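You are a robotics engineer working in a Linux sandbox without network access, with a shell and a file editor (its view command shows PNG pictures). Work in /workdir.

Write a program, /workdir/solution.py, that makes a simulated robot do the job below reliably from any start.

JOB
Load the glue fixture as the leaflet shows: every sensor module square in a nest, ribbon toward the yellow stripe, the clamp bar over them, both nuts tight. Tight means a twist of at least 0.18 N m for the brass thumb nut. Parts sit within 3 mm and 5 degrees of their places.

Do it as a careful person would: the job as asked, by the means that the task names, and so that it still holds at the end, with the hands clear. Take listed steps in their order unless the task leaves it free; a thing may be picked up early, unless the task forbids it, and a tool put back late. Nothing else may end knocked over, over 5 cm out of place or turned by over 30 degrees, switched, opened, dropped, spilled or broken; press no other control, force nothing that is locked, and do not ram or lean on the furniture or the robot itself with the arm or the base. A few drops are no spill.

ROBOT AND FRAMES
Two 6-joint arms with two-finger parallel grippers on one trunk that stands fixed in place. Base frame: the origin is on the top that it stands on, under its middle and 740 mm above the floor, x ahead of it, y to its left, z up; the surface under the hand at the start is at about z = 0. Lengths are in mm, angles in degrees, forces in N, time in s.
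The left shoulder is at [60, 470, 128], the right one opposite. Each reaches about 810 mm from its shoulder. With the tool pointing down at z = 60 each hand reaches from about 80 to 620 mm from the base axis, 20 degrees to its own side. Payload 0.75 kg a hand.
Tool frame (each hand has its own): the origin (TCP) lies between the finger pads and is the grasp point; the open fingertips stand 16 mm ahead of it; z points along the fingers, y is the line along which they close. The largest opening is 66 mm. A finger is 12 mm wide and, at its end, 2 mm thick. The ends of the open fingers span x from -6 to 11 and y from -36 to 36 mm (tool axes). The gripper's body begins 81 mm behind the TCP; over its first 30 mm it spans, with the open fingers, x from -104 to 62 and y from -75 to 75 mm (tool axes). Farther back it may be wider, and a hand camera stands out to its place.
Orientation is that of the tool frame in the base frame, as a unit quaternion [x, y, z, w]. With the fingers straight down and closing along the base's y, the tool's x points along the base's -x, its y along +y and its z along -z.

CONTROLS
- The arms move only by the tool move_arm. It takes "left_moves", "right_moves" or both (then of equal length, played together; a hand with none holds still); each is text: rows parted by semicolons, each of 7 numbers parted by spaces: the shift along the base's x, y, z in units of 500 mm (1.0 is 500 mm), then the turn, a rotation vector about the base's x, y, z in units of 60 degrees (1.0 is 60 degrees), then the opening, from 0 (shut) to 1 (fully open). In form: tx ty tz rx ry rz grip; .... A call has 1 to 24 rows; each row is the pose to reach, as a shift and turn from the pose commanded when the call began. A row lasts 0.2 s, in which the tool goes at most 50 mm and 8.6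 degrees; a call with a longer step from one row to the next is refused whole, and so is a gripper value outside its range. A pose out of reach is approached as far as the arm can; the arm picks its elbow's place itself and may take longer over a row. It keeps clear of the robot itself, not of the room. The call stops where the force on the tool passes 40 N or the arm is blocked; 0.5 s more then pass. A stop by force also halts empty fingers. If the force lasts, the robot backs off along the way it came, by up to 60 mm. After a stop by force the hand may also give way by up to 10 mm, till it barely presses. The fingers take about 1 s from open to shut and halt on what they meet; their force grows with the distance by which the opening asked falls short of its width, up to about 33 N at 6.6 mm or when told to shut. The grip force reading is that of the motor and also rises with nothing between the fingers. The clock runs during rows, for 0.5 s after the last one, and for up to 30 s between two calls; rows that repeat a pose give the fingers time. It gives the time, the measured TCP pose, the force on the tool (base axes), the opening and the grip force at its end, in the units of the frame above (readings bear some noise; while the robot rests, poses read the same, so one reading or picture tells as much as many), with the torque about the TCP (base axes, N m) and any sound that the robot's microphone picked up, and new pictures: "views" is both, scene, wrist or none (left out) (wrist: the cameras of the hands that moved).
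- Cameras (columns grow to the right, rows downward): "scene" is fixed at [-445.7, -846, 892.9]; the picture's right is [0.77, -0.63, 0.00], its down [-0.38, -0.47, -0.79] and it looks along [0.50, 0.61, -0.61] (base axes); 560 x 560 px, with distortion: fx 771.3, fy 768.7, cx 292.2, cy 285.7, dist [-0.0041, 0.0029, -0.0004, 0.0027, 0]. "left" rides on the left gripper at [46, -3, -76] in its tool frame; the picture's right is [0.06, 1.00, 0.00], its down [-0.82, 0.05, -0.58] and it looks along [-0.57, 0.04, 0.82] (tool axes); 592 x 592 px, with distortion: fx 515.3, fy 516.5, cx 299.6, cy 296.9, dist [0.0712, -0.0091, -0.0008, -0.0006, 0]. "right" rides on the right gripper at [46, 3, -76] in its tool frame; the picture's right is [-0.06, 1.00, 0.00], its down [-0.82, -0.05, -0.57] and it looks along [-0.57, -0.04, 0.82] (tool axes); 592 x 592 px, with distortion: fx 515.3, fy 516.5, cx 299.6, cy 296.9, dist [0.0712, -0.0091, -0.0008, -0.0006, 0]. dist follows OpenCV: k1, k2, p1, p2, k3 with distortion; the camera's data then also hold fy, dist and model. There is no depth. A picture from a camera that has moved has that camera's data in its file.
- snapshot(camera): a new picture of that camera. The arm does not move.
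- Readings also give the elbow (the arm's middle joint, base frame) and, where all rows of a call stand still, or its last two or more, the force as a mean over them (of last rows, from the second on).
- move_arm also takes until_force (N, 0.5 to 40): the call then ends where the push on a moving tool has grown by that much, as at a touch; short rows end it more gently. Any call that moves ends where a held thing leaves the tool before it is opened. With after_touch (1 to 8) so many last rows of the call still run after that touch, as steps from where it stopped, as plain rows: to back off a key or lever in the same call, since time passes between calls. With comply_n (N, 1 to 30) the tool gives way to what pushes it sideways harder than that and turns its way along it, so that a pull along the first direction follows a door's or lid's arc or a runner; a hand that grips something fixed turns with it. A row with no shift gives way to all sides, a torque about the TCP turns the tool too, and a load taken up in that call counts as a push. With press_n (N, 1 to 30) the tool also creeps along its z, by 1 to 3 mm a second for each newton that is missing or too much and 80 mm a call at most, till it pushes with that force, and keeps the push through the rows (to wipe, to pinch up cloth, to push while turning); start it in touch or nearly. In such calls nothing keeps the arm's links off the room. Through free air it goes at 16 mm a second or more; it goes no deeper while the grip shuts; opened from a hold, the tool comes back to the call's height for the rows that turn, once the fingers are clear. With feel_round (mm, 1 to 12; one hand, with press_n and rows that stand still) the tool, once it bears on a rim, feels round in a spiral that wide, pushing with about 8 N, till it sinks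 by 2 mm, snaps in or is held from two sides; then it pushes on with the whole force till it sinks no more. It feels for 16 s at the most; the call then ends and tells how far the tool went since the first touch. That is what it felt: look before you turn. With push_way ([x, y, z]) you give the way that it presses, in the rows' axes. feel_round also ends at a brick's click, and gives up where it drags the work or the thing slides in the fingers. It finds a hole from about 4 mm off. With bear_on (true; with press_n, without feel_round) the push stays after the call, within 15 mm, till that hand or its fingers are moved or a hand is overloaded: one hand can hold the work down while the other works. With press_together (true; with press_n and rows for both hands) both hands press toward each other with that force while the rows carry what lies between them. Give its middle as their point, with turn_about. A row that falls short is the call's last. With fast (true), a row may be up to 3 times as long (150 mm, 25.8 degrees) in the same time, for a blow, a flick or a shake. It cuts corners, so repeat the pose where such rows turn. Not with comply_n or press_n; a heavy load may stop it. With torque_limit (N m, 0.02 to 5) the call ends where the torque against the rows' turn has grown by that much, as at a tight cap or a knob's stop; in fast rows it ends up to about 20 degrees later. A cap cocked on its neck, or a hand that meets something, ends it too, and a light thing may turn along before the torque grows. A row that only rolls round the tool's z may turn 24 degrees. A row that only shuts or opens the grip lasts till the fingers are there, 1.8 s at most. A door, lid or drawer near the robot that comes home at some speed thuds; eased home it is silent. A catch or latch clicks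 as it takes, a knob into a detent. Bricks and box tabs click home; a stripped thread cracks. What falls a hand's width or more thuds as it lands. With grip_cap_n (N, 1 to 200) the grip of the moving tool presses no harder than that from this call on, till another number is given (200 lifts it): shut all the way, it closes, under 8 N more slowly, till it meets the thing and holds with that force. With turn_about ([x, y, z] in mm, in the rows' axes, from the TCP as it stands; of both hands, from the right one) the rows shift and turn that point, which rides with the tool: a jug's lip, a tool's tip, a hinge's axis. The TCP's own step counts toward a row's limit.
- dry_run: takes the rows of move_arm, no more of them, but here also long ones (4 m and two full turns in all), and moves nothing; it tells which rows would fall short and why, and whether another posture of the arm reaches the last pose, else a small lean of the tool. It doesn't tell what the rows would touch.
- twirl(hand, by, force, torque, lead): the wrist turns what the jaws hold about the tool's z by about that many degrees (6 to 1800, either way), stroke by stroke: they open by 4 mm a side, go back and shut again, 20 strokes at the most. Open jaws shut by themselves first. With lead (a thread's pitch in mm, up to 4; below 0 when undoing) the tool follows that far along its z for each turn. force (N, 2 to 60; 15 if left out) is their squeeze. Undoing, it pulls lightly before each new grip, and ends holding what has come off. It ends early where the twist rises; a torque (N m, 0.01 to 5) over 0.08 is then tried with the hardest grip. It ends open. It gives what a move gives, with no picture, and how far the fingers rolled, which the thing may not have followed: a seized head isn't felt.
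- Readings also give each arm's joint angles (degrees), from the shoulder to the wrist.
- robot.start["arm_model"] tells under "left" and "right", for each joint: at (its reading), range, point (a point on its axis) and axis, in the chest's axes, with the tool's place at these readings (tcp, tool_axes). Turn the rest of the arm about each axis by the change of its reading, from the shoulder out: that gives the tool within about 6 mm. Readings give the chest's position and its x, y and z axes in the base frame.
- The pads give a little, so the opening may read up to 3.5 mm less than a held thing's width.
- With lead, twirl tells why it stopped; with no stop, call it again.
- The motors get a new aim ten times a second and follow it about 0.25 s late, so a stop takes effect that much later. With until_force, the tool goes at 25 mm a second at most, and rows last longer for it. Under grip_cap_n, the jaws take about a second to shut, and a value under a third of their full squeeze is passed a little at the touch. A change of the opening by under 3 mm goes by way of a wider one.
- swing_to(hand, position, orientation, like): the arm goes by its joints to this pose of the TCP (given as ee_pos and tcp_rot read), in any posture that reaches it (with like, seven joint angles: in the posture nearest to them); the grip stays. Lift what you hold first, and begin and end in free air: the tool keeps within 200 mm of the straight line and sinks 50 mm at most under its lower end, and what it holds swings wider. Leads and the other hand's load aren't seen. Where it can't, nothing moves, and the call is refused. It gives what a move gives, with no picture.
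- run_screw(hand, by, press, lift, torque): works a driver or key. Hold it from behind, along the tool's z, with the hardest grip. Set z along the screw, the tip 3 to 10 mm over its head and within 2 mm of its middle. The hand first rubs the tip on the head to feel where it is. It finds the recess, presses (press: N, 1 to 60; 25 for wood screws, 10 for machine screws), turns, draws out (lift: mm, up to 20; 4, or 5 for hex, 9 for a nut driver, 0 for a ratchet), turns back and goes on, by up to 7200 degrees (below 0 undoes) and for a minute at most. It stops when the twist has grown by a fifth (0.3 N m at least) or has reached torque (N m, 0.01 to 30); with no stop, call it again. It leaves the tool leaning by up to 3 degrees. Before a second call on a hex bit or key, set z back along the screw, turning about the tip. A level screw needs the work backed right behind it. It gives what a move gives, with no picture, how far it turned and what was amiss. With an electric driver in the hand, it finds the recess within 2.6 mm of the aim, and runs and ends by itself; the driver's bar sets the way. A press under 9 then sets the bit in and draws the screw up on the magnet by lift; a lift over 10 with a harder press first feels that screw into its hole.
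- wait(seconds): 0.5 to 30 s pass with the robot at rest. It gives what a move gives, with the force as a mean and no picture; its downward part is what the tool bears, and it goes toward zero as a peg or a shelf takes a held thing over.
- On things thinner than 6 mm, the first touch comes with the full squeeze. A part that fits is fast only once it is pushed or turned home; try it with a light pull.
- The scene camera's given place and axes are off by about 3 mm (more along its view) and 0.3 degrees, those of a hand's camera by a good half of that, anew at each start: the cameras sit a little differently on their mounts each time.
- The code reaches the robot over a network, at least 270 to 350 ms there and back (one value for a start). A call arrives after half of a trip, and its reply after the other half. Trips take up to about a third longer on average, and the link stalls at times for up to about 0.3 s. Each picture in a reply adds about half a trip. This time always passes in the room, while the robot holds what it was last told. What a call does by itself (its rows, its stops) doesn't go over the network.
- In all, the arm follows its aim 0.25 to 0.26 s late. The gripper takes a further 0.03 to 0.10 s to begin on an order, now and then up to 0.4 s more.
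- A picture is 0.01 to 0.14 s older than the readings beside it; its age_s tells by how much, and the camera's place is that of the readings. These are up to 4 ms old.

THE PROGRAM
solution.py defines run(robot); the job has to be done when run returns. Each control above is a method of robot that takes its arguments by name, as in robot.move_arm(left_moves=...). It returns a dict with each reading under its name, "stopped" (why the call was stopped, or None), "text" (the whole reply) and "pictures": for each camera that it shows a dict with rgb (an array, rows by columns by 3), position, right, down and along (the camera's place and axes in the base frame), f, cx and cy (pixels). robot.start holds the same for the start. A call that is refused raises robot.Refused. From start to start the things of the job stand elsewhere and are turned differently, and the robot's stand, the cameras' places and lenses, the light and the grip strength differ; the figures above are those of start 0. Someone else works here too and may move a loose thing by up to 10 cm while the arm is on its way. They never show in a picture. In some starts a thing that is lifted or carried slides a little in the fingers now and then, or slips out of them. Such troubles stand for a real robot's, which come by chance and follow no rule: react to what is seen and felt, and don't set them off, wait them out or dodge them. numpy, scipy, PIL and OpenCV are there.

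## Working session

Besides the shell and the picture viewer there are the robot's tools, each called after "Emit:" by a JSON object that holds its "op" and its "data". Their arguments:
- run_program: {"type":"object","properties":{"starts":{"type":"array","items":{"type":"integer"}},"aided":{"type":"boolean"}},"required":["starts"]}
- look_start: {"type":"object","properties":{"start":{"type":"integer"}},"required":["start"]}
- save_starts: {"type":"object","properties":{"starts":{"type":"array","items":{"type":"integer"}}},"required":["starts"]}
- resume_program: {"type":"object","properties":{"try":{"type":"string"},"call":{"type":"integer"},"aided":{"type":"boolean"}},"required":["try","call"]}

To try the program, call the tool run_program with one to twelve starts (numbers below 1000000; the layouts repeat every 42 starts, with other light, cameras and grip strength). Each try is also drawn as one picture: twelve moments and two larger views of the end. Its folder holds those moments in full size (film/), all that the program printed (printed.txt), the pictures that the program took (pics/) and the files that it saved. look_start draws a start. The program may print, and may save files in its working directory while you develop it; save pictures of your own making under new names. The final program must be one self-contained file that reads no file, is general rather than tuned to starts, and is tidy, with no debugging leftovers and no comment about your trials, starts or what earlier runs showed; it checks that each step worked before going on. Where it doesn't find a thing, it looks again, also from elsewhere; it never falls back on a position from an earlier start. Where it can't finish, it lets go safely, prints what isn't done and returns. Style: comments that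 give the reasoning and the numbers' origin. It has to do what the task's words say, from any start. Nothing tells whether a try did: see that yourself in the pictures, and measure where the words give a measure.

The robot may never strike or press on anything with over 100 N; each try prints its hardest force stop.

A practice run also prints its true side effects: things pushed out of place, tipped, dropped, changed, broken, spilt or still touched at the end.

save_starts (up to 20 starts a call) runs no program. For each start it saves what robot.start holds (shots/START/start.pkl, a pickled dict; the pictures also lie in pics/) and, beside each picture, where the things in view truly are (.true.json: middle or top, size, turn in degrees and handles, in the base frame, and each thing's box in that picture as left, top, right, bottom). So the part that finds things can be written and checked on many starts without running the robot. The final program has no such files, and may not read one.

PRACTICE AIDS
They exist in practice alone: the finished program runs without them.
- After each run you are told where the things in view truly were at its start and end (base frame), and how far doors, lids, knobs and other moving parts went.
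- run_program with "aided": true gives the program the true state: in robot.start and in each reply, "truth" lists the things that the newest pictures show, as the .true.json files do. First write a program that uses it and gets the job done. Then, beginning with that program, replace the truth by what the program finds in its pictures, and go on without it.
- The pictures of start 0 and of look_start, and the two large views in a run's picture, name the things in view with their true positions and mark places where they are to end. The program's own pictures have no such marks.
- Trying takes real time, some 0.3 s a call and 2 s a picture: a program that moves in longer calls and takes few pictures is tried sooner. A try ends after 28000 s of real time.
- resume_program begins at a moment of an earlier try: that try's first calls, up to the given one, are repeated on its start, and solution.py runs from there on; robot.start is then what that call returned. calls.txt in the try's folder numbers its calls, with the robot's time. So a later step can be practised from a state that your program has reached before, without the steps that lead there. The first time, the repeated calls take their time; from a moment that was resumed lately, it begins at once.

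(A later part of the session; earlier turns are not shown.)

```bash
cd /workdir && cat src/50_scene.py
```

```text
# ---------------------------------------------------------------- what lies where


class Thing:
    """A thing at pose T. `worth` tells how good a sight that rests on; `placed`, that it is where it belongs."""

    def __init__(self, kind, T, worth=0.0):
        self.kind, self.T, self.worth, self.placed = kind, T, worth, False

    @property
    def place(self):
        return self.T[:3, 3]

    @property
    def corners(self):
        return apply(self.T, self.kind.shape.corners)

    @property
    def top(self):
        return self.corners[:, 2].max()


class Calibration:
    """A Kalman filter for both arms' joint offsets and the fixture's x, y and yaw, fed with sights of the fixture.

    The offsets drift with the posture and the load, so the newest sight rules where the hand is working.
    """

    def __init__(self, arms, fixture):
        self.arms, self.fixture = arms, fixture
        self.covariance = np.diag(np.r_[np.full(12, 2.0), 100, 100, 20] ** 2)
        self.postures = {}

    def update(self, view, seen):
        arm, k = view.arm, 6 * self.arms.index(view.arm)
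        own = slice(k, k + 6)
        travel = norm((view.read - self.postures.get(arm, view.read))[:5])
        self.postures[arm] = view.read
        self.covariance[own, own] += np.eye(6) * (0.06 ** 2 + (0.004 * travel) ** 2)
        prior = np.r_[self.arms[0].offsets, self.arms[1].offsets, self.fixture.place[:2], yaw_of(self.fixture.T)]
        noise = seen.covariance + np.diag(np.repeat((0.15, 0.05), 3) ** 2)

        def miss(x):
            away = inv(view.camera_at(x[own]) @ seen.T) @ flat(x[12], x[13], 0, x[14])
            return np.r_[away[:3, 3], turn_of(away)]

        x = prior
        for _ in range(3):
            H = np.stack([miss(x + d) - miss(x) for d in 0.01 * np.eye(15)], 1) / 0.01
            gain = self.covariance @ H.T @ np.linalg.inv(H @ self.covariance @ H.T + noise)
            x = prior - gain @ (miss(x) + H @ (prior - x))
        self.covariance -= gain @ H @ self.covariance
        self.arms[0].offsets, self.arms[1].offsets, self.fixture.T = x[:6], x[6:12], flat(x[12], x[13], 0, x[14])


# A fit counts as a sight of the thing from this share and number of outline points on. Look-alikes (a nest's rim,
# the trunk's foot, a bar that is matched one window off) stay below.
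CONVINCING = {FIXTURE: (0.6, 150), MODULE: (0.5, 25), BAR: (0.62, 100), NUT: (0.8, 18)}
# How a dropped part may come to lie, as turns from upright; a fit finds its way from 15 degrees off.
TIPS = {MODULE: [(s * a, 0, 0) for a in (90, 115, 140) for s in (1, -1)] + [(0, a, 0) for a in (90, -90, 135, -135, 180)],
        NUT: [(0, a, 0) for a in (40, 90)],
        BAR: [(a, b, 0) for a in (0, 9, -9) for b in (0, 22, -22, 45, -45)]}


def convincing(kind, seen, expected=False):
    """Where the thing is known to have been, no look-alike is to be feared and less will do."""
    return seen.share > CONVINCING[kind][0] * (0.8 if expected else 1) and seen.count >= CONVINCING[kind][1]


class Scene:
    """What is known of the bench: the fixture, the leaflet, the tray and the parts that are not in a hand."""

    def __init__(self, arms):
        self.arms, self.things = arms, [Thing(STAND, np.eye(4))]
        self.fixture = self.calibration = None
        self.lost = []  # where parts that have gone missing were last known to be
        self.upset = False  # whether a part has fallen, so that parts may lie any way up

    def all(self, kind):
        return [thing for thing in self.things if thing.kind is kind]

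    def loose(self, kind):
        return [thing for thing in self.all(kind) if not thing.placed]

    def lose(self, part):
        self.things.remove(part)
        self.lost.append(part.place)

    def on_fixture(self, point):
        x, y, _ = apply(inv(self.fixture.T), point)
        return abs(x) < 44 and abs(y) < 134

    def over_fixture(self, part):
        """Whether any of a part lies over the fixture's plate."""
        return any(self.on_fixture(point) for point in part.corners)

    def stud_tips(self):
        """The poses of a nut that has just been set on either stud."""
        return [self.fixture.T @ flat(0, y, STUD_TOP - 2.5) for y in STUD_YS]

    def on_stud(self, T):
        """Whether a nut at pose T has its bore over a stud."""
        x, y, z = apply(inv(self.fixture.T), T[:3, 3])
        return min(np.hypot(x, y - stud) for stud in STUD_YS) < 3 and COLLAR_TOP < z < STUD_TOP

    def behind(self, view, leave_out=()):
        """The fingers, their load and the known things near the line of sight, as shapes in the camera."""
        eye, load = inv(view.camera), view.arm.load
        shapes = [(thing.kind.shape, eye @ thing.T) for thing in self.things
                  if thing not in leave_out and thing.kind is not STAND and view.inside(view.pixels(thing.place), -900)]
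        if load and load not in leave_out:
            shapes.append((load.kind.shape, inv(view.arm.mount) @ load.T))
        return shapes + [view.fingers]

    def measure(self, view, kind, guesses, spread, leave_out=(), rough=6.0):
        """The best fit from these poses, which may be `rough` mm off."""
        guesses = [inv(view.camera) @ T for T in guesses]
        distance = norm(guesses[0][:3, 3])
        if kind is NUT and distance < 140 and abs(inv(guesses[0])[2, 3] - 10) > 0.45 * distance:  # a face is in sight
            fits = [fit_teeth(view, T, rough + 1.5) for T in guesses]
        else:
            picture, others = view.hues() if kind in (BAR, NUT) else view, self.behind(view, leave_out)
            reaches = np.geomspace(np.clip(rough * view.f / distance, 5, 24), 2, 6).round().astype(int)
            fits = [fit(picture, kind.shape, T, others, spread=spread, reaches=reaches) for T in guesses]
        return max(fits, key=lambda seen: seen.worth)

    def find_fixture(self, views):
        """Finds the fixture in views whose cameras may still be some centimetres off, and calibrates the arms by it."""
        sights = [(view, self.measure(view, FIXTURE, [T], (30, 30, 30, 10, 10, 10), [self.fixture], 12))
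                  for view in views for T in FIXTURE.spot([view], most=1, least=0.04)]
        for view, seen in sorted(sights, key=lambda sight: -sight[1].count):
            if seen.share > 0.75 and seen.count > 300:
                if self.fixture is None:
                    self.fixture = Thing(FIXTURE, level(view.camera @ seen.T))
                    self.calibration = Calibration(self.arms, self.fixture)
                    self.things.append(self.fixture)
                if abs(yaw_of(inv(self.fixture.T) @ view.camera @ seen.T)) < 20:
                    self.calibrate(view, seen)

    def calibrate(self, view, seen):
        before = self.fixture.T
        self.calibration.update(view, seen)
        for thing in self.things:
            if thing.placed:
                thing.T = self.fixture.T @ inv(before) @ thing.T

    def locate_hand(self, view):
        """Sets the arm's offsets by the fixture, and tells whether this view shows enough of it."""
        seen = self.measure(view, FIXTURE, [self.fixture.T], (8, 8, 8, 3, 3, 3), [self.fixture], 4)
        if seen.share < 0.75:  # it may have caught on the wrong edges
            guesses = [moved(self.fixture.T, *shift) for shift in np.vstack([5 * np.eye(3), -5 * np.eye(3)])]
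            wider = self.measure(view, FIXTURE, guesses, (8, 8, 8, 3, 3, 3), [self.fixture], 6)
            seen = wider if wider.share > seen.share + 0.05 else seen
        if convincing(FIXTURE, seen):
            self.calibrate(view, seen)
        return convincing(FIXTURE, seen)

    def find_bystanders(self, views):
        """The leaflet and the tray only have to be kept clear of, so their rough places will do."""
        for kind in (LEAFLET, TRAY):
            for T in kind.spot(views, most=1, least=0.3):
                self.things = [thing for thing in self.things if thing.kind is not kind] + [Thing(kind, T)]

    def sight_line(self, view, point, things):
        """Where the line of sight to a point meets one of these things, or None."""
        eye = inv(view.camera)
        ray = unit(apply(eye, [point]))
        depth = cast([(thing.kind.shape, eye @ thing.T) for thing in things], ray)[0][0]
        return apply(view.camera, depth * ray[0]) if np.isfinite(depth) else None

    def fit_part(self, view, kind, T, leave_out, expected=False):
        """The part that lies near pose T as this view shows it, or None."""
        guesses, tilt = [T], 10 if self.over_fixture(Thing(kind, T)) or tilt_of(T) > 5 else 2
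        if kind is MODULE and tilt_of(T) < 25:
            # From afar a module is little more than a grey box, so its ribbon's end is told by trying both.
            (_, share, best), *others = match(view, kind, T, [(0, 0, 0)])
            if share < 0.4:
                return None
            guesses = [best, next(U for *_, U in others if abs(yaw_of(inv(U) @ best)) > 120)]
        spread = (20, 20, 5, tilt, tilt, 0.01 if kind is NUT else 20)
        seen = self.measure(view, kind, guesses, spread, leave_out, 3 if kind is MODULE else 6)
        seen = self.measure(view, kind, [view.camera @ seen.T], spread, leave_out, 2)
        if convincing(kind, seen, expected) and tilt_of(inv(T) @ view.camera @ seen.T) < 8 + 1.5 * tilt:
            return Thing(kind, view.camera @ (seen.T @ OVER if seen.other_way_up and self.upset else seen.T), seen.worth)

    def fit_fallen(self, view, kind, T, leave_out):
        """As fit_part, for a part that may lie any way."""
        if kind is BAR:
            # It may lie on something, and be spotted a window or two off.
            rise = 20 * (view.camera - T)[:3, 3] / (view.camera - T)[2, 3]
            guesses = [moved(kind.lying(T, tip), *(k * rise)) for tip in TIPS[kind] for k in (0, 1)]
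            for _ in range(2):
                T = view.camera @ self.measure(view, kind, guesses, (20, 20, 15, 10, 20, 20), leave_out, 10).T
                guesses = [T @ flat(0, along) for along in range(-100, 101, 25)]
            return self.fit_part(view, kind, T, leave_out, True)
        upright = self.fit_part(view, kind, T, leave_out, kind is NUT)
        best = sorted((match(view, kind, T, [tip])[0] for tip in TIPS[kind]), key=lambda entry: -entry[0])
        parts = [(share, self.fit_part(view, kind, U, leave_out)) for _, share, U in best[:5] if share > 0.4]
        # Of so many guesses one fits by chance, so it has to be clearly better than the plain one, or right in its colours.
        parts = [(share * part.worth, part) for share, part in parts
                 if part and part.worth > (1.15 * upright.worth if upright else 4.5 if share < 0.9 else 2.5)]
        return max(parts, key=lambda entry: entry[0], default=(0, upright))[1]

    def candidates(self, view, kind):
        """Poses where the view may show such a part, leaving out those printed on the leaflet."""
        eye, fixed = view.camera[:3, 3], [thing for thing in self.things if thing.placed or thing is self.fixture]
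        for T in kind.spot([view], 20):
            top = T[:3, 3] + (0, 0, kind.top)
            if self.sight_line(view, top, self.all(LEAFLET) + self.all(STAND)) is None:
                # The pattern was sought at table height; along the same line of sight it may lie on something.
                ground = self.sight_line(view, top, fixed)
                yield T if ground is None else moved(T, *((eye - top) * ground[2] / (eye - top)[2]))

    def detect(self, view, kind, fallen=False):
        """Adds the loose parts of this kind that the view shows, or betters the places of those already known."""
        looks = FALLEN if fallen and kind is MODULE else [kind]
        for T in [T for look in looks for T in list(self.candidates(view, look))[:3 if kind is BAR else 6]]:
            same = self.at(kind, T)
            if any(thing.placed or fallen for thing in same):
                continue
            part = (self.fit_fallen if fallen else self.fit_part)(view, kind, T, same)
            if part and kind is NUT:  # its distance is poorly seen, so one in line with a stud counts as standing on it
                sight = unit(apply(part.T, (0, 0, 10)) - view.camera[:3, 3])
                part.T = next((U for U in self.stud_tips() if norm(np.cross(sight, U[:3, 3] - part.place)) < 6), part.T)
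            same = self.at(kind, part.T) if part else []
            if part and all(part.worth > thing.worth and not thing.placed for thing in same):
                self.things = [thing for thing in self.things if thing not in same] + [part]

    def at(self, kind, T):
        """The known parts that a part at pose T would be the same as: two of them cannot lie that close."""
        return [thing for thing in self.all(kind) if norm((thing.place - T[:3, 3])[:2]) < min(kind.radius + 8, 90)]

    def gaps(self, balls, leave_out=(), limit=30.0):
        """The distance from these balls to each thing; that to the bystanders less the doubt about their places."""
        doubt = {LEAFLET: 12, TRAY: 2}
        return np.array([limit] + [thing.kind.shape.gap(thing.T, balls, limit + doubt.get(thing.kind, 0))
                                   - doubt.get(thing.kind, 0) for thing in self.things if thing not in leave_out])
```

```bash
cd /workdir && cat src/60_planning.py
```

```text
# ---------------------------------------------------------------- planning
CARRY = 66.0  # the fingertips' height on the way: what they hold clears the studs (44) and an askew module (47)
NEAR_BASE = 225.0  # nearer to its shoulder than this, the robot refuses some of a hand's poses


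def carry_height(kind):
    """The bar is carried higher, since one end dips by up to 60 mm when it swings in the fingers."""
    return CARRY + 50 if kind is BAR else CARRY


def tips_of(T):
    return apply(T, (TIP_X, 0, TIP_Z))


def raised(T, height=CARRY):
    return moved(T, z=max(height - tips_of(T)[2], 0))


def backed(T, height=CARRY):
    """As raised, but along the fingers, so that the camera keeps in view what they point at."""
    return T @ pose((0, 0, min(tips_of(T)[2] - height, 0) / max(-T[2, 2], 0.5)))


class Grasp:
    """A way to grip a part across `width`: T is the tool's pose in the part's frame. Leaning lengthens the reach.

    The tips are `height` over the part's underside: a module's must end above its nest's rim (4.3 mm), a nut's must
    reach below its disc (5 mm), and the thin bar is taken as deep as the table allows, or it swings in the pads.
    A nut sits near the wrist's axis, to be spun; the others between the tips' middles.
    A part that has fallen over is gripped from its side or from below, the tips 2 mm past its body's middle.
    """

    def __init__(self, kind, turn, lean, width, cost=0, along=None):
        self.lean, self.width, self.cost = lean, width, cost + abs(lean) / 6
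        height = {MODULE: 6.2, BAR: 2.5 if along is None else 3.5, NUT: 2.8}[kind] + 0.06 * abs(lean)
        tips = pose((-0.7 if kind is NUT else -TIP_X, 0, -TIP_Z))
        if abs(lean) > 40:
            height, tips = {MODULE: 5.6, NUT: 10}[kind], pose((-TIP_X, 0, 2 - TIP_Z))
        self.T = flat(0, along or 0, height, turn) @ pose(turn=(0, lean, 0)) @ DOWN @ tips


LEANS = [0] + [s * lean for lean in (12, 24, 36, 48, 60, 75, 90, 105, 120, 138) for s in (1, -1)]
GRASPS = {
    MODULE: [Grasp(MODULE, turn, lean, width, cost) for lean in LEANS[:5]
             for turn, width, cost in ((0, 20.3, 0), (180, 20.3, 0), (90, 32.5, 2), (-90, 32.5, 2))],
    BAR: [Grasp(BAR, turn, lean, 45.8) for lean in LEANS[:5] for turn in (90, -90)],
    NUT: [Grasp(NUT, turn, lean, NUT_WIDTH) for lean in LEANS[:3] for turn in range(0, 360, 30)],
}
# These only serve to get a part out of a tight spot or to right it: askew, leaning far, or off its middle.
ROUGH_GRASPS = {
    MODULE: [Grasp(MODULE, turn + skew, lean, width, abs(skew) / 5) for lean in LEANS for skew in (0, 15, -15, 30, -30)
             for turn, width in ((0, 20.3), (180, 20.3), (90, 32.5), (-90, 32.5))],
    BAR: [Grasp(BAR, turn, lean, 45.8, abs(along) / 5, along)
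          for lean in LEANS[:7] for turn in (90, -90) for along in (0, 25, -25, 50, -50, 80, -80)],
    NUT: [Grasp(NUT, turn, lean, NUT_WIDTH) for lean in LEANS for turn in range(0, 360, 30)],
}


def body_balls(kind):
    """Points that fill a part's bounding box, as balls."""
    lines = [np.linspace(a, b, int((b - a) / 9) + 2) for a, b in zip(kind.low, kind.high)]
    return np.stack(np.meshgrid(*lines, 0), -1).reshape(-1, 4)


def carried(T, balls):
    return np.c_[apply(T, balls[:, :3]), balls[:, 3]]


class Planner:
    """Chooses hands, grips and ways that the arms can reach and that keep clear of everything known."""

    def __init__(self, scene):
        self.scene = scene
        self.failures = []  # arms and tool poses with which a step has failed

    def gaps(self, arm, q, balls, leave_out=()):
        """The distances from the forearm and from balls that ride with the tool to each thing."""
        forearm = np.array([(x, 0, 0, 36) for x in (150, 200, 250)])
        balls = np.vstack([carried(forward(arm.side, q), balls), carried(elbow_frame(arm.side, q), forearm)])
        return self.scene.gaps(balls, leave_out)

    def strain(self, arm, poses, balls, leave_out=(), table=0.0):
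        """What it costs to work in these tool poses: more with little room, a stretched elbow or a wrist near its end."""
        if tilt_of(poses[0] @ DOWN) > 50 or (carried(poses[0], balls) @ (0, 0, 1, -1.15)).min() < table - 0.7:
            return np.inf
        postures = [reach(arm.side, T) for T in poses]
        if any(q is None for q in postures):
            return np.inf
        gaps = np.min([self.gaps(arm, q, balls, leave_out) for q in postures], axis=0)
        stretch = max(ramp(q[2], 62, 34) * 5 + ramp(abs(q[5]), 150, 169) * 3 for q in postures)
        return np.inf if gaps.min() < 0.3 else stretch + (12 / (gaps + 2) - 12 / 32).sum()

    def access(self, arm, part, T, grasp):
        """The (strain, opening) for gripping a part, or letting it go, where it lies at pose T."""
        tool = T @ grasp.T
        if part.kind is NUT and self.scene.on_stud(T):
            # A leaning hand cannot spin it, and the camera has to look along the fixture to find the stud.
            if grasp.lean or tool[:2, 0] @ unit((T - self.scene.fixture.T)[:2, 3]) < 0.7:
                return np.inf, 0
        cost = grasp.cost / 2 + sum(4 for hand, U in self.failures if hand is arm and rows_between(U, tool) < 1)
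        table = min(Thing(part.kind, T).corners[:, 2].min(), 0)  # a part that seems to lie lower shows the arm's error
        poses, best = [tool, raised(tool, carry_height(part.kind)), backed(tool)], (np.inf, 0)
        for room, extra in ((18, 0), (8, 3)):
            if best[0] > cost + extra + 2:
                strain = self.strain(arm, poses, hand_balls(grasp.width + room), [part], table)
                best = min(best, (strain + cost + extra, grasp.width + room))
        refused = np.isfinite(best[0]) and norm(outward_of(arm.side, tool)) < NEAR_BASE and not arm.allowed(tool)
        return (np.inf, 0) if refused else best

    def options(self, part, T):
        """The strain of each arm with each grasp."""
        return np.array([[self.access(arm, part, T, grasp)[0] for grasp in GRASPS[part.kind]] for arm in self.scene.arms])

    def direct(self, part, starts, ends):
        """The best (cost, arm, grasp) from the options at the start and at the end."""
        grasps = GRASPS[part.kind]
        if part.kind is NUT:  # it is round, so the hand may arrive turned any way
            leans = np.array([grasp.lean for grasp in grasps])
            ends = np.transpose([ends[:, leans == lean].min(1) for lean in leans])
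        hand, k = np.unravel_index((starts + ends).argmin(), starts.shape)
        return (starts + ends)[hand, k], self.scene.arms[hand], grasps[k]

    def free_spots(self, part, places, yaws=(0, 180, 30, 210, -30, 150, 60, 240, -60, 120, 90, -90)):
        """Poses on the table at these places where the part would lie well clear of all else, with their costs."""
        spots = [flat(x, y, 0, yaw_of(self.scene.fixture.T) + yaw) for x, y in places for yaw in yaws
                 if norm((x, abs(y)) - SHOULDER[:2]) > NEAR_BASE + 15]
        balls = body_balls(part.kind)
        gaps = [self.scene.gaps(carried(T, balls[balls[:, 2] == 0]), [part]).min() for T in spots]
        return [((30 - gap) / 5, T) for gap, T in zip(gaps, spots) if gap > 12]

    def transfer(self, part, goal):
        """The next move toward a goal as (cost, arm, grasp, spot): straight there, or to a spot where it is taken anew."""
        starts, ends = self.options(part, part.T), self.options(part, goal)
        best = (*self.direct(part, starts, ends), None)
        relay = 8  # the cost of setting down and picking up once more
        if best[0] > relay + 4 and np.isfinite(starts).any() and np.isfinite(ends).any():
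            # Both hands reach a band along the middle of the bench.
            places = [(x, y) for x in range(90, 400, 30) for y in range(-90, 91, 30)]
            spots = self.free_spots(part, places, [0]) if part.kind is NUT else self.free_spots(part, places)
            spots.sort(key=lambda spot: spot[0] + np.hypot(spot[1][0, 3] - 60, abs(spot[1][1, 3]) + 470) / 20)
            for k, (cost, T) in enumerate(spots):
                if k > 12 and np.isfinite(best[0]) or k > 80:
                    break
                between = self.options(part, T)
                first, second = self.direct(part, starts, between), self.direct(part, between, ends)
                total = relay + cost + first[0] + second[0]
                if total < best[0]:
                    best = (total, *first[1:], T)
        return best

    def resting_place(self, arm):
        """The pose on the table in which the load is best left with this grip, or None.

        A part that sits far askew in the fingers may be beyond righting in one go. Let go 20 degrees off upright it falls
        on its feet; otherwise it is laid on its side, to be taken anew. The fingertips may reach the table 4 mm before it.
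        """
        load, here, balls = arm.load, arm.tool[:2, 3], hand_balls(arm.width + 12)
        axis = -load.T[1, :3] * (1, 1, 0) * np.sign(load.T[0, 2])  # between the pads; turning about it rights the tool
        best = (np.inf, None)
        for cost, spot in self.free_spots(load, [(x, y) for x in range(90, 500, 40) for y in range(-400, 401, 40)]):
            for tip in (0, 20, 90, 102):
                total = cost + norm(spot[:2, 3] - here) / 40 + tip / 4
                if total < best[0]:
                    T = load.kind.lying(spot, tip * unit(axis))
                    tool = T @ inv(load.T)
                    total += self.strain(arm, [tool, raised(tool, carry_height(load.kind))], balls, table=-4)
                    total += ramp(tilt_of(tool @ DOWN), 30, 50) * 8
                    best = min(best, (total, T), key=lambda b: b[0])
        return best[1]

    def route(self, arm, T):
        """Joint angles from where the arm is to a tool pose, drawing the hand in and up as far as things require."""
        start, goal = arm.joints, reach(arm.side, T, 0)
        if goal is None:
            raise Trouble(f"the {arm.name} arm does not reach {T[:3, 3].round()}")
        balls = hand_balls(arm.width)[::-1]
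        if arm.load:
            balls = np.vstack([balls, carried(arm.load.T, body_balls(arm.load.kind))])
        needed = np.minimum(np.minimum(self.gaps(arm, start, balls), self.gaps(arm, goal, balls)) - 2, 10)

        def drawn(q, radius, rise):
            U = forward(arm.side, q)
            out = outward_of(arm.side, U)
            return reach(arm.side, moved(U, *(unit(out) * (np.clip(norm(out), *radius) - norm(out)) + (0, 0, rise))), 0)

        def sweep(a, b):
            """The joints move evenly, but the height is held to its straight course."""
            heights = forward(arm.side, a)[2, 3], forward(arm.side, b)[2, 3]
            path = subdivided([a, b], 4.0)
            poses = [forward(arm.side, q) for q in path]
            return [reach(arm.side, moved(U, z=np.interp(k + 1, (0, len(path)), heights) - U[2, 3]), 0)
                    for k, U in enumerate(poses)]

        for rise in (0, 40, 100, 200):
            for radius in ((NEAR_BASE, 999), (NEAR_BASE, 450), (270, 380), (300, 300), (0, 999)):
                corners = [start, drawn(start, radius, rise), drawn(goal, radius, rise), goal]
                if any(q is None for q in corners):
                    continue
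                path = [q for a, b in zip(corners, corners[1:]) for q in sweep(a, b)]
                if all(q is not None and (self.gaps(arm, q, balls) > needed).all() for q in path):
                    return path
        raise Trouble(f"the {arm.name} arm finds no clear way to {T[:3, 3].round()}")

    def stroke(self, arm):
        """The least and the greatest twist of the wrist through which the gripper's body can spin where it is."""
        def room(twist):
            return self.gaps(arm, np.r_[arm.joints[:5], -arm.side * twist], balls[balls[:, 3] > 0]).min()

        balls = hand_balls(FULL_OPENING)
        needed = min(12, room(arm.twist) - 5)
        blocked = [twist for twist in range(-180, 181, 10) if abs(twist) > 170 or room(twist) < needed]
        return max(t for t in blocked if t < arm.twist) + 20, min(t for t in blocked if t > arm.twist) - 20

    def viewpoint(self, arm, point, distance, roll):
        """The best (cost, tool pose) that shows a point steeply and clear of the fingers, the wrist near this roll."""
        sight = arm.mount[:3, :3] @ unit(np.array([0, -0.2, 1]))
        balls, best = hand_balls(FULL_OPENING), (np.inf, None)
        for lean in (-22, -5, 10):
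            for heading in range(0, 360, 30):
                T = flat(0, 0, 0, heading) @ pose(turn=(0, -lean, 0)) @ DOWN
                T[:3, 3] = point - T[:3, :3] @ (arm.mount[:3, 3] + distance * sight)
                cost = self.strain(arm, [T], balls) + abs(lean + 22) / 10
                if np.isfinite(cost):
                    best = min(best, (cost + abs(reach(arm.side, T)[5] - roll) / 25, T), key=lambda b: b[0])
        return best
```

```bash
cd /workdir && cat src/70_handling.py
```

```text
# ---------------------------------------------------------------- handling parts
# Twists in N m as the wrist reads them: its own friction adds about 0.03 to the 0.18 asked, and its noise as much.
RUNS_FREE, TIGHT, AMPLY_TIGHT = 0.12, 0.21, 0.32


def around_shoulder(arm, bearing, radius, height, roll, lean):
    """Joint angles for a tool pose in the arm's own polar terms; a bearing of 90 points to the other arm."""
    T = flat(SHOULDER[0], SHOULDER[1] * arm.side, 0, -arm.side * bearing) @ pose((radius, 0, height), (0, -lean, 0))
    return inverse(arm.side, T @ DOWN @ flat(0, 0, 0, -arm.side * roll))


def misfit(kind, T, goal):
    """How far a part at pose T is off its goal: sideways at its worst end, and in height at its highest end."""
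    away = inv(goal) @ T
    ends = np.array({MODULE: box(-17, 17, -11, 11, 0, 0), BAR: [(0, y, 0) for y in STUD_YS], NUT: [(0, 0, 0)]}[kind])
    shifts = apply(away, ends) - ends
    return np.hypot(*shifts[:, :2].T).max(), shifts[:, 2].max()


class Worker:
    """The skills: going, looking, picking up and putting down. One arm works while the other is parked."""

    def __init__(self, robot):
        self.robot = robot
        self.arms = [Arm(robot, name) for name in ("left", "right")]
        self.scene = Scene(self.arms)
        self.planner = Planner(self.scene)

    def aloft(self, arm, T):
        """A tool pose raised to the height at which this arm's load is carried."""
        return raised(T, carry_height(arm.load and arm.load.kind))

    def rise(self, arm):
        if (self.aloft(arm, arm.tool) - arm.tool)[2, 3] > 8:
            arm.move(self.aloft(arm, arm.tool), pace=0.5)

    def park(self, arm):
        q = around_shoulder(arm, 0, 280, 300, -60, 10)
        if np.abs(q - arm.joints).max() > 12:
            self.rise(arm)
            arm.follow(self.planner.route(arm, forward(arm.side, q)))

    def travel(self, arm, T):
        self.park(self.arms[1 - self.arms.index(arm)])
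        self.rise(arm)
        arm.follow(self.planner.route(arm, self.aloft(arm, T)))

    def look(self, arm):
        """Takes a picture, and measures by it how the load sits in the fingers and where the hand is."""
        view = arm.look()
        arm.check_load()
        view.load_seen = arm.load is not None and self.measure_load(view)
        view.located = self.scene.locate_hand(view)
        return view

    def look_at(self, point, distance, roll=0):
        """A view of a point from above by the hand that gets there most easily, or None."""
        options = [(*self.planner.viewpoint(arm, point, distance, roll), arm) for arm in self.arms]
        cost, T, arm = min(options, key=lambda option: option[0])
        if np.isfinite(cost):
            arm.opening = FULL_OPENING
            self.travel(arm, T)
            return self.look(arm)

    def measure_load(self, view):
        load, arm = view.arm.load, view.arm
        # The pads fix the part across them; it may slide along them and swing about the line between them.
        axes = np.abs(load.T[:3, :3].T)
        spread = np.r_[axes @ (5, 0.7, 3), axes @ (1.5, 8, 1.5)]
        passes = [(1.5, [0]), (5, [0, 10, -10]), (5, [20, -20, 30, -30])]
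        for rough, swings in passes if load.kind is BAR else passes[:2]:
            guesses = [arm.tool @ pose((0, 0, 12), (0, swing, 0)) @ pose((0, 0, -12)) @ load.T for swing in swings]
            seen = self.scene.measure(view, load.kind, guesses, spread, [load], rough)
            if seen.share > (0.8 if load.kind is NUT else 0.5):
                load.T = arm.mount @ seen.T
                return True
        return False

    def see_load(self, arm):
        view = self.look(arm)
        if not view.load_seen:
            raise Trouble(f"the {arm.load.kind.name} does not sit in the fingers as it should")
        return view

    def sight(self, view, part):
        """Measures a part anew from close by. If it is no longer as planned for, it is sought and the plan dropped."""
        if part.kind is NUT and self.scene.on_stud(part.T):
            return  # the stud tells its place, and the fingers will tell whether it is there
        askew = tilt_of(part.T) > 6
        seen = self.scene.fit_part(view, part.kind, part.T, [part], part.kind is NUT or askew)
        if seen is None and self.scene.upset:
            middle = (part.corners.min(0) + part.corners.max(0)) / 2
            T = flat(*middle[:2], part.corners[:, 2].min(), yaw_of(part.T))
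            seen = self.scene.fit_fallen(view, part.kind, T, [part])
        if seen is None:
            self.scene.lose(part)
            self.scene.detect(view, part.kind)
            raise Trouble(f"the {part.kind.name} is not where it was")
        away = inv(part.T) @ seen.T
        flat_down = tilt_of(seen.T) < 6 and not self.scene.on_fixture(seen.place)
        part.T, part.worth = level(seen.T) if flat_down else seen.T, seen.worth
        if norm(away[:2, 3]) > 25 or norm(turn_of(away)) > 20:
            raise Trouble(f"the {part.kind.name} lies otherwise than it seemed")

    def approach(self, arm, part, grasp):
        """Brings the open fingers down on either side of a part, measuring it twice on the way."""
        arm.opening = FULL_OPENING
        self.travel(arm, backed(part.T @ grasp.T, max(part.top + 40, CARRY)))
        self.sight(self.look(arm), part)
        strain, arm.opening = self.planner.access(arm, part, part.T, grasp)
        if not np.isfinite(strain):
            arm.opening = FULL_OPENING
            raise Trouble(f"there is no room to grip the {part.kind.name} that way")
        arm.move(backed(part.T @ grasp.T, part.top + 9), pace=0.6)
        self.sight(self.look(arm), part)
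        arm.move(backed(part.T @ grasp.T, part.top + 4), pace=2 * SLOW)
        arm.settle(part.T @ grasp.T)

    def grip(self, arm, part, least, most):
        arm.set_opening(0)
        if arm.width < 5:
            self.scene.lose(part)
        # The pads give, so the opening reads up to 3.5 mm less than the width.
        if not least - 4 < arm.width < most + 1.5:
            raise Trouble(f"the fingers did not shut on the {part.kind.name} as they should")

    def take(self, arm, part, width, spare=0):
        self.grip(arm, part, width, width + spare)
        self.scene.things.remove(part)
        held = inv(arm.tool) @ part.T
        if spare and part.kind is MODULE and arm.width < width + 2.5:  # the pads have squared it
            axis = held[:3, np.abs(held[1, :2]).argmax()]
            squaring = Rotation.align_vectors([(0, np.sign(axis[1]), 0)], [axis])[0]
            held[:3, :3] = squaring.as_matrix() @ held[:3, :3]
        held[1, 3] = 0  # the fingers have centred it
        arm.load, arm.gripped = Thing(part.kind, held), arm.width

    def pick(self, arm, part, grasp):
        self.approach(arm, part, grasp)
        self.take(arm, part, grasp.width)
        arm.move(moved(arm.tool, z=12), pace=0.3)
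        self.see_load(arm)

    def fetch(self, part):
        """Brings a part that no proper grip reaches to a free spot, held any way."""
        cost, arm, grasp = min(((self.planner.access(arm, part, part.T, grasp)[0], arm, grasp)
                                for arm in self.arms for grasp in ROUGH_GRASPS[part.kind]), key=lambda way: way[0])
        if not np.isfinite(cost):
            view = self.look_at(part.place, 130 + part.kind.radius)  # from afar it may only have seemed so
            if view:
                self.sight(view, part)
            raise Trouble(f"no hand can get at the {part.kind.name}")
        self.planner.failures.append((arm, part.T @ grasp.T))
        self.approach(arm, part, grasp)
        self.take(arm, part, grasp.width, 15)
        self.put_aside(arm)

    def release(self, arm):
        """Opens by a few mm a side, the push taken away first. Returns the part as it is believed to lie."""
        part = Thing(arm.load.kind, arm.tool @ arm.load.T)
        arm.relax()
        arm.load = None
        arm.set_opening(arm.width + 12)
        self.scene.things.append(part)
        return part

    def let_go(self, arm):
        part = self.release(arm)
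        arm.move(backed(arm.tool, part.top + 6), pace=0.4)
        return part

    def touch_down(self, arm, tool, depth, step):
        """Lowers the load below a tool pose till something bears it and the hand stops following, and lets go."""
        for below in range(0, depth, step):
            arm.move(moved(tool, z=-below), touching=True, pace=SLOW)
            if arm.tool[2, 3] - tool[2, 3] + below > step - 0.5:
                break
        return self.let_go(arm)

    def set_down(self, arm, T):
        """Puts the load on the table at pose T."""
        self.travel(arm, T @ inv(arm.load.T))
        self.look(arm)
        arm.move(moved(T @ inv(arm.load.T), z=14), pace=0.6)
        self.look(arm)
        tool = T @ inv(arm.load.T)
        arm.move(moved(tool, z=5), pace=SLOW)
        part = self.touch_down(arm, tool, 15, 3)
        part.T = level(part.T) if tilt_of(part.T) < 45 else part.T
        self.sight(self.look(arm), part)

    def put_aside(self, arm):
        T = self.planner.resting_place(arm)
        if T is None:
            raise Trouble(f"there is no free spot for the {arm.load.kind.name}")
        self.set_down(arm, T)

    def off_slot(self, arm, slot):
        """Looks, and tells how far the load is off a pose in the fixture's frame: sideways and in height."""
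        if not self.see_load(arm).located:
            raise Trouble("the fixture does not show as it should")
        return misfit(arm.load.kind, arm.tool @ arm.load.T, self.scene.fixture.T @ slot)

    def tool_for(self, arm, slot, height=0.0):
        return self.scene.fixture.T @ moved(slot, z=height) @ inv(arm.load.T)

    def align(self, arm, slot, height, within):
        """Holds the load this high over its slot, correcting by the camera till it is `within` so many mm of it."""
        arm.move(self.tool_for(arm, slot, height + 9), pace=0.5)
        self.off_slot(arm, slot)
        arm.move(self.tool_for(arm, slot, height + 4), pace=SLOW)
        for _ in range(4):
            arm.settle(self.tool_for(arm, slot, height))
            sideways, above = self.off_slot(arm, slot)
            if sideways < within:
                break
        return above

    def lower(self, arm, slot, above, home):
        """Lowers the load, pressing no more than 7 mm of the arm's give (some 10 N), and tells whether it got home."""
        stuck = 0
        while stuck < 4:
            step = min(above - home + 4, 7) - (arm.tool[2, 3] - arm.aim[2, 3])
            if step > 0.5:
                arm.move(moved(arm.aim, z=-step), touching=True, pace=SLOW)
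            before, above = above, self.off_slot(arm, slot)[1]
            if above < home and before < home + 4:
                return True
            if above > before - 1.5:  # it rests on an edge, and the camera tells which way it has to slide
                stuck += 1
                arm.nudge(self.tool_for(arm, slot), touching=True)
        return False

    def insert(self, arm, slot):
        """Lowers the load into its slot; a nut only over its stud's tip, which enters 2.5 mm before the thread begins."""
        kind = arm.load.kind
        entry = (RIM_TOP if kind is MODULE else STUD_TOP) - slot[2, 3]  # the height from which the slot guides it
        self.travel(arm, self.tool_for(arm, slot, entry + 22))
        if kind is BAR:  # it comes from higher up, where it hides the fixture
            self.see_load(arm)
            if tilt_of(arm.tool @ arm.load.T) > 4:  # levelled on the way down, its low end would catch on a stud
                arm.move(self.aloft(arm, self.tool_for(arm, slot)), pace=0.4)
                self.see_load(arm)
            arm.move(self.tool_for(arm, slot, entry + 22), pace=0.5)
        self.off_slot(arm, slot)
        for _ in range(3):
            # Tips that hold a module too low come down on the rim first; it then drops the last bit when let go.
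            early = entry - apply(inv(arm.load.T), (TIP_X, 0, TIP_Z))[2]
            within, home = {MODULE: (1.0, np.clip(early + 1.2, 2.2, 3.8)), BAR: (0.6, 2.2), NUT: (0.5, entry - 0.8)}[kind]
            if self.lower(arm, slot, self.align(arm, slot, entry + 2.5, within), home):
                return
            arm.move(self.tool_for(arm, slot, entry + 22), pace=0.3)
        raise Trouble(f"the {kind.name} does not go in")

    def start_thread(self, arm):
        """Turns the nut in the fingers onto the thread with a light push, as far as the wrist goes, and lets go."""
        arm.move(moved(arm.aim, z=-3), touching=True, pace=SLOW)
        arm.roll(max(self.planner.stroke(arm)[1] - arm.twist, 3), 10, torque_limit=0.12)
        return self.release(arm)

    def regrip(self, arm, nut, slot, turn):
        """Grips a started nut with the hand centred anew, wound back if need be. Returns how much of the turn is free."""
        if arm.opening == 0:
            arm.relax()
            arm.set_opening(NUT_WIDTH + 24)  # slipping pads may have rolled the hand 6 mm aside
        low, high = self.planner.stroke(arm)
        if arm.twist > max(high - turn, low) + 1:
            arm.roll(low - arm.twist)
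        # With the tips 5 mm over the bar, the pads span the nut's disc all the way down.
        x, y, z = (self.scene.fixture.T @ slot)[:3, 3]
        arm.settle(flat(x, y, z + 5 + TIP_Z, yaw_of(arm.tool @ DOWN)) @ DOWN)
        self.grip(arm, nut, NUT_WIDTH, NUT_WIDTH)
        return min(turn, high - arm.twist)

    def wring(self, arm, nut, slot):
        """Tightens a nut in small steps, and returns the greatest twist read (the mean of two steps, for the noise).

        Slipping pads bite anew every 30 degrees, but the hand rolls off meanwhile, so each grip serves for one bite.
        """
        greatest = 0
        for _ in range(6):
            self.regrip(arm, nut, slot, 33)
            twists = [0]
            for _ in range(11):
                arm.roll(3, 2)
                twists.append(arm.torque)
                greatest = max(greatest, np.mean(twists[-2:]))
                if greatest > AMPLY_TIGHT:
                    return greatest
            if greatest < RUNS_FREE:
                break
        return greatest

    def run_down(self, arm, nut, slot):
        """Runs a started nut down its 6 turns and tightens it. (The robot's twirl lets so soft an arm sink and wander.)"""
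        low, high = self.planner.stroke(arm)
        for _ in range(int(8 * 360 / max(high - low, 30)) + 1):
            resisted = arm.roll(self.regrip(arm, nut, slot, 360), 10, torque_limit=0.08)
            twist = self.wring(arm, nut, slot) if resisted else 0
            if twist > RUNS_FREE:
                arm.relax()
                arm.set_opening(NUT_WIDTH + 24)
                return twist
        raise Trouble("the thumb nut does not come tight")
```

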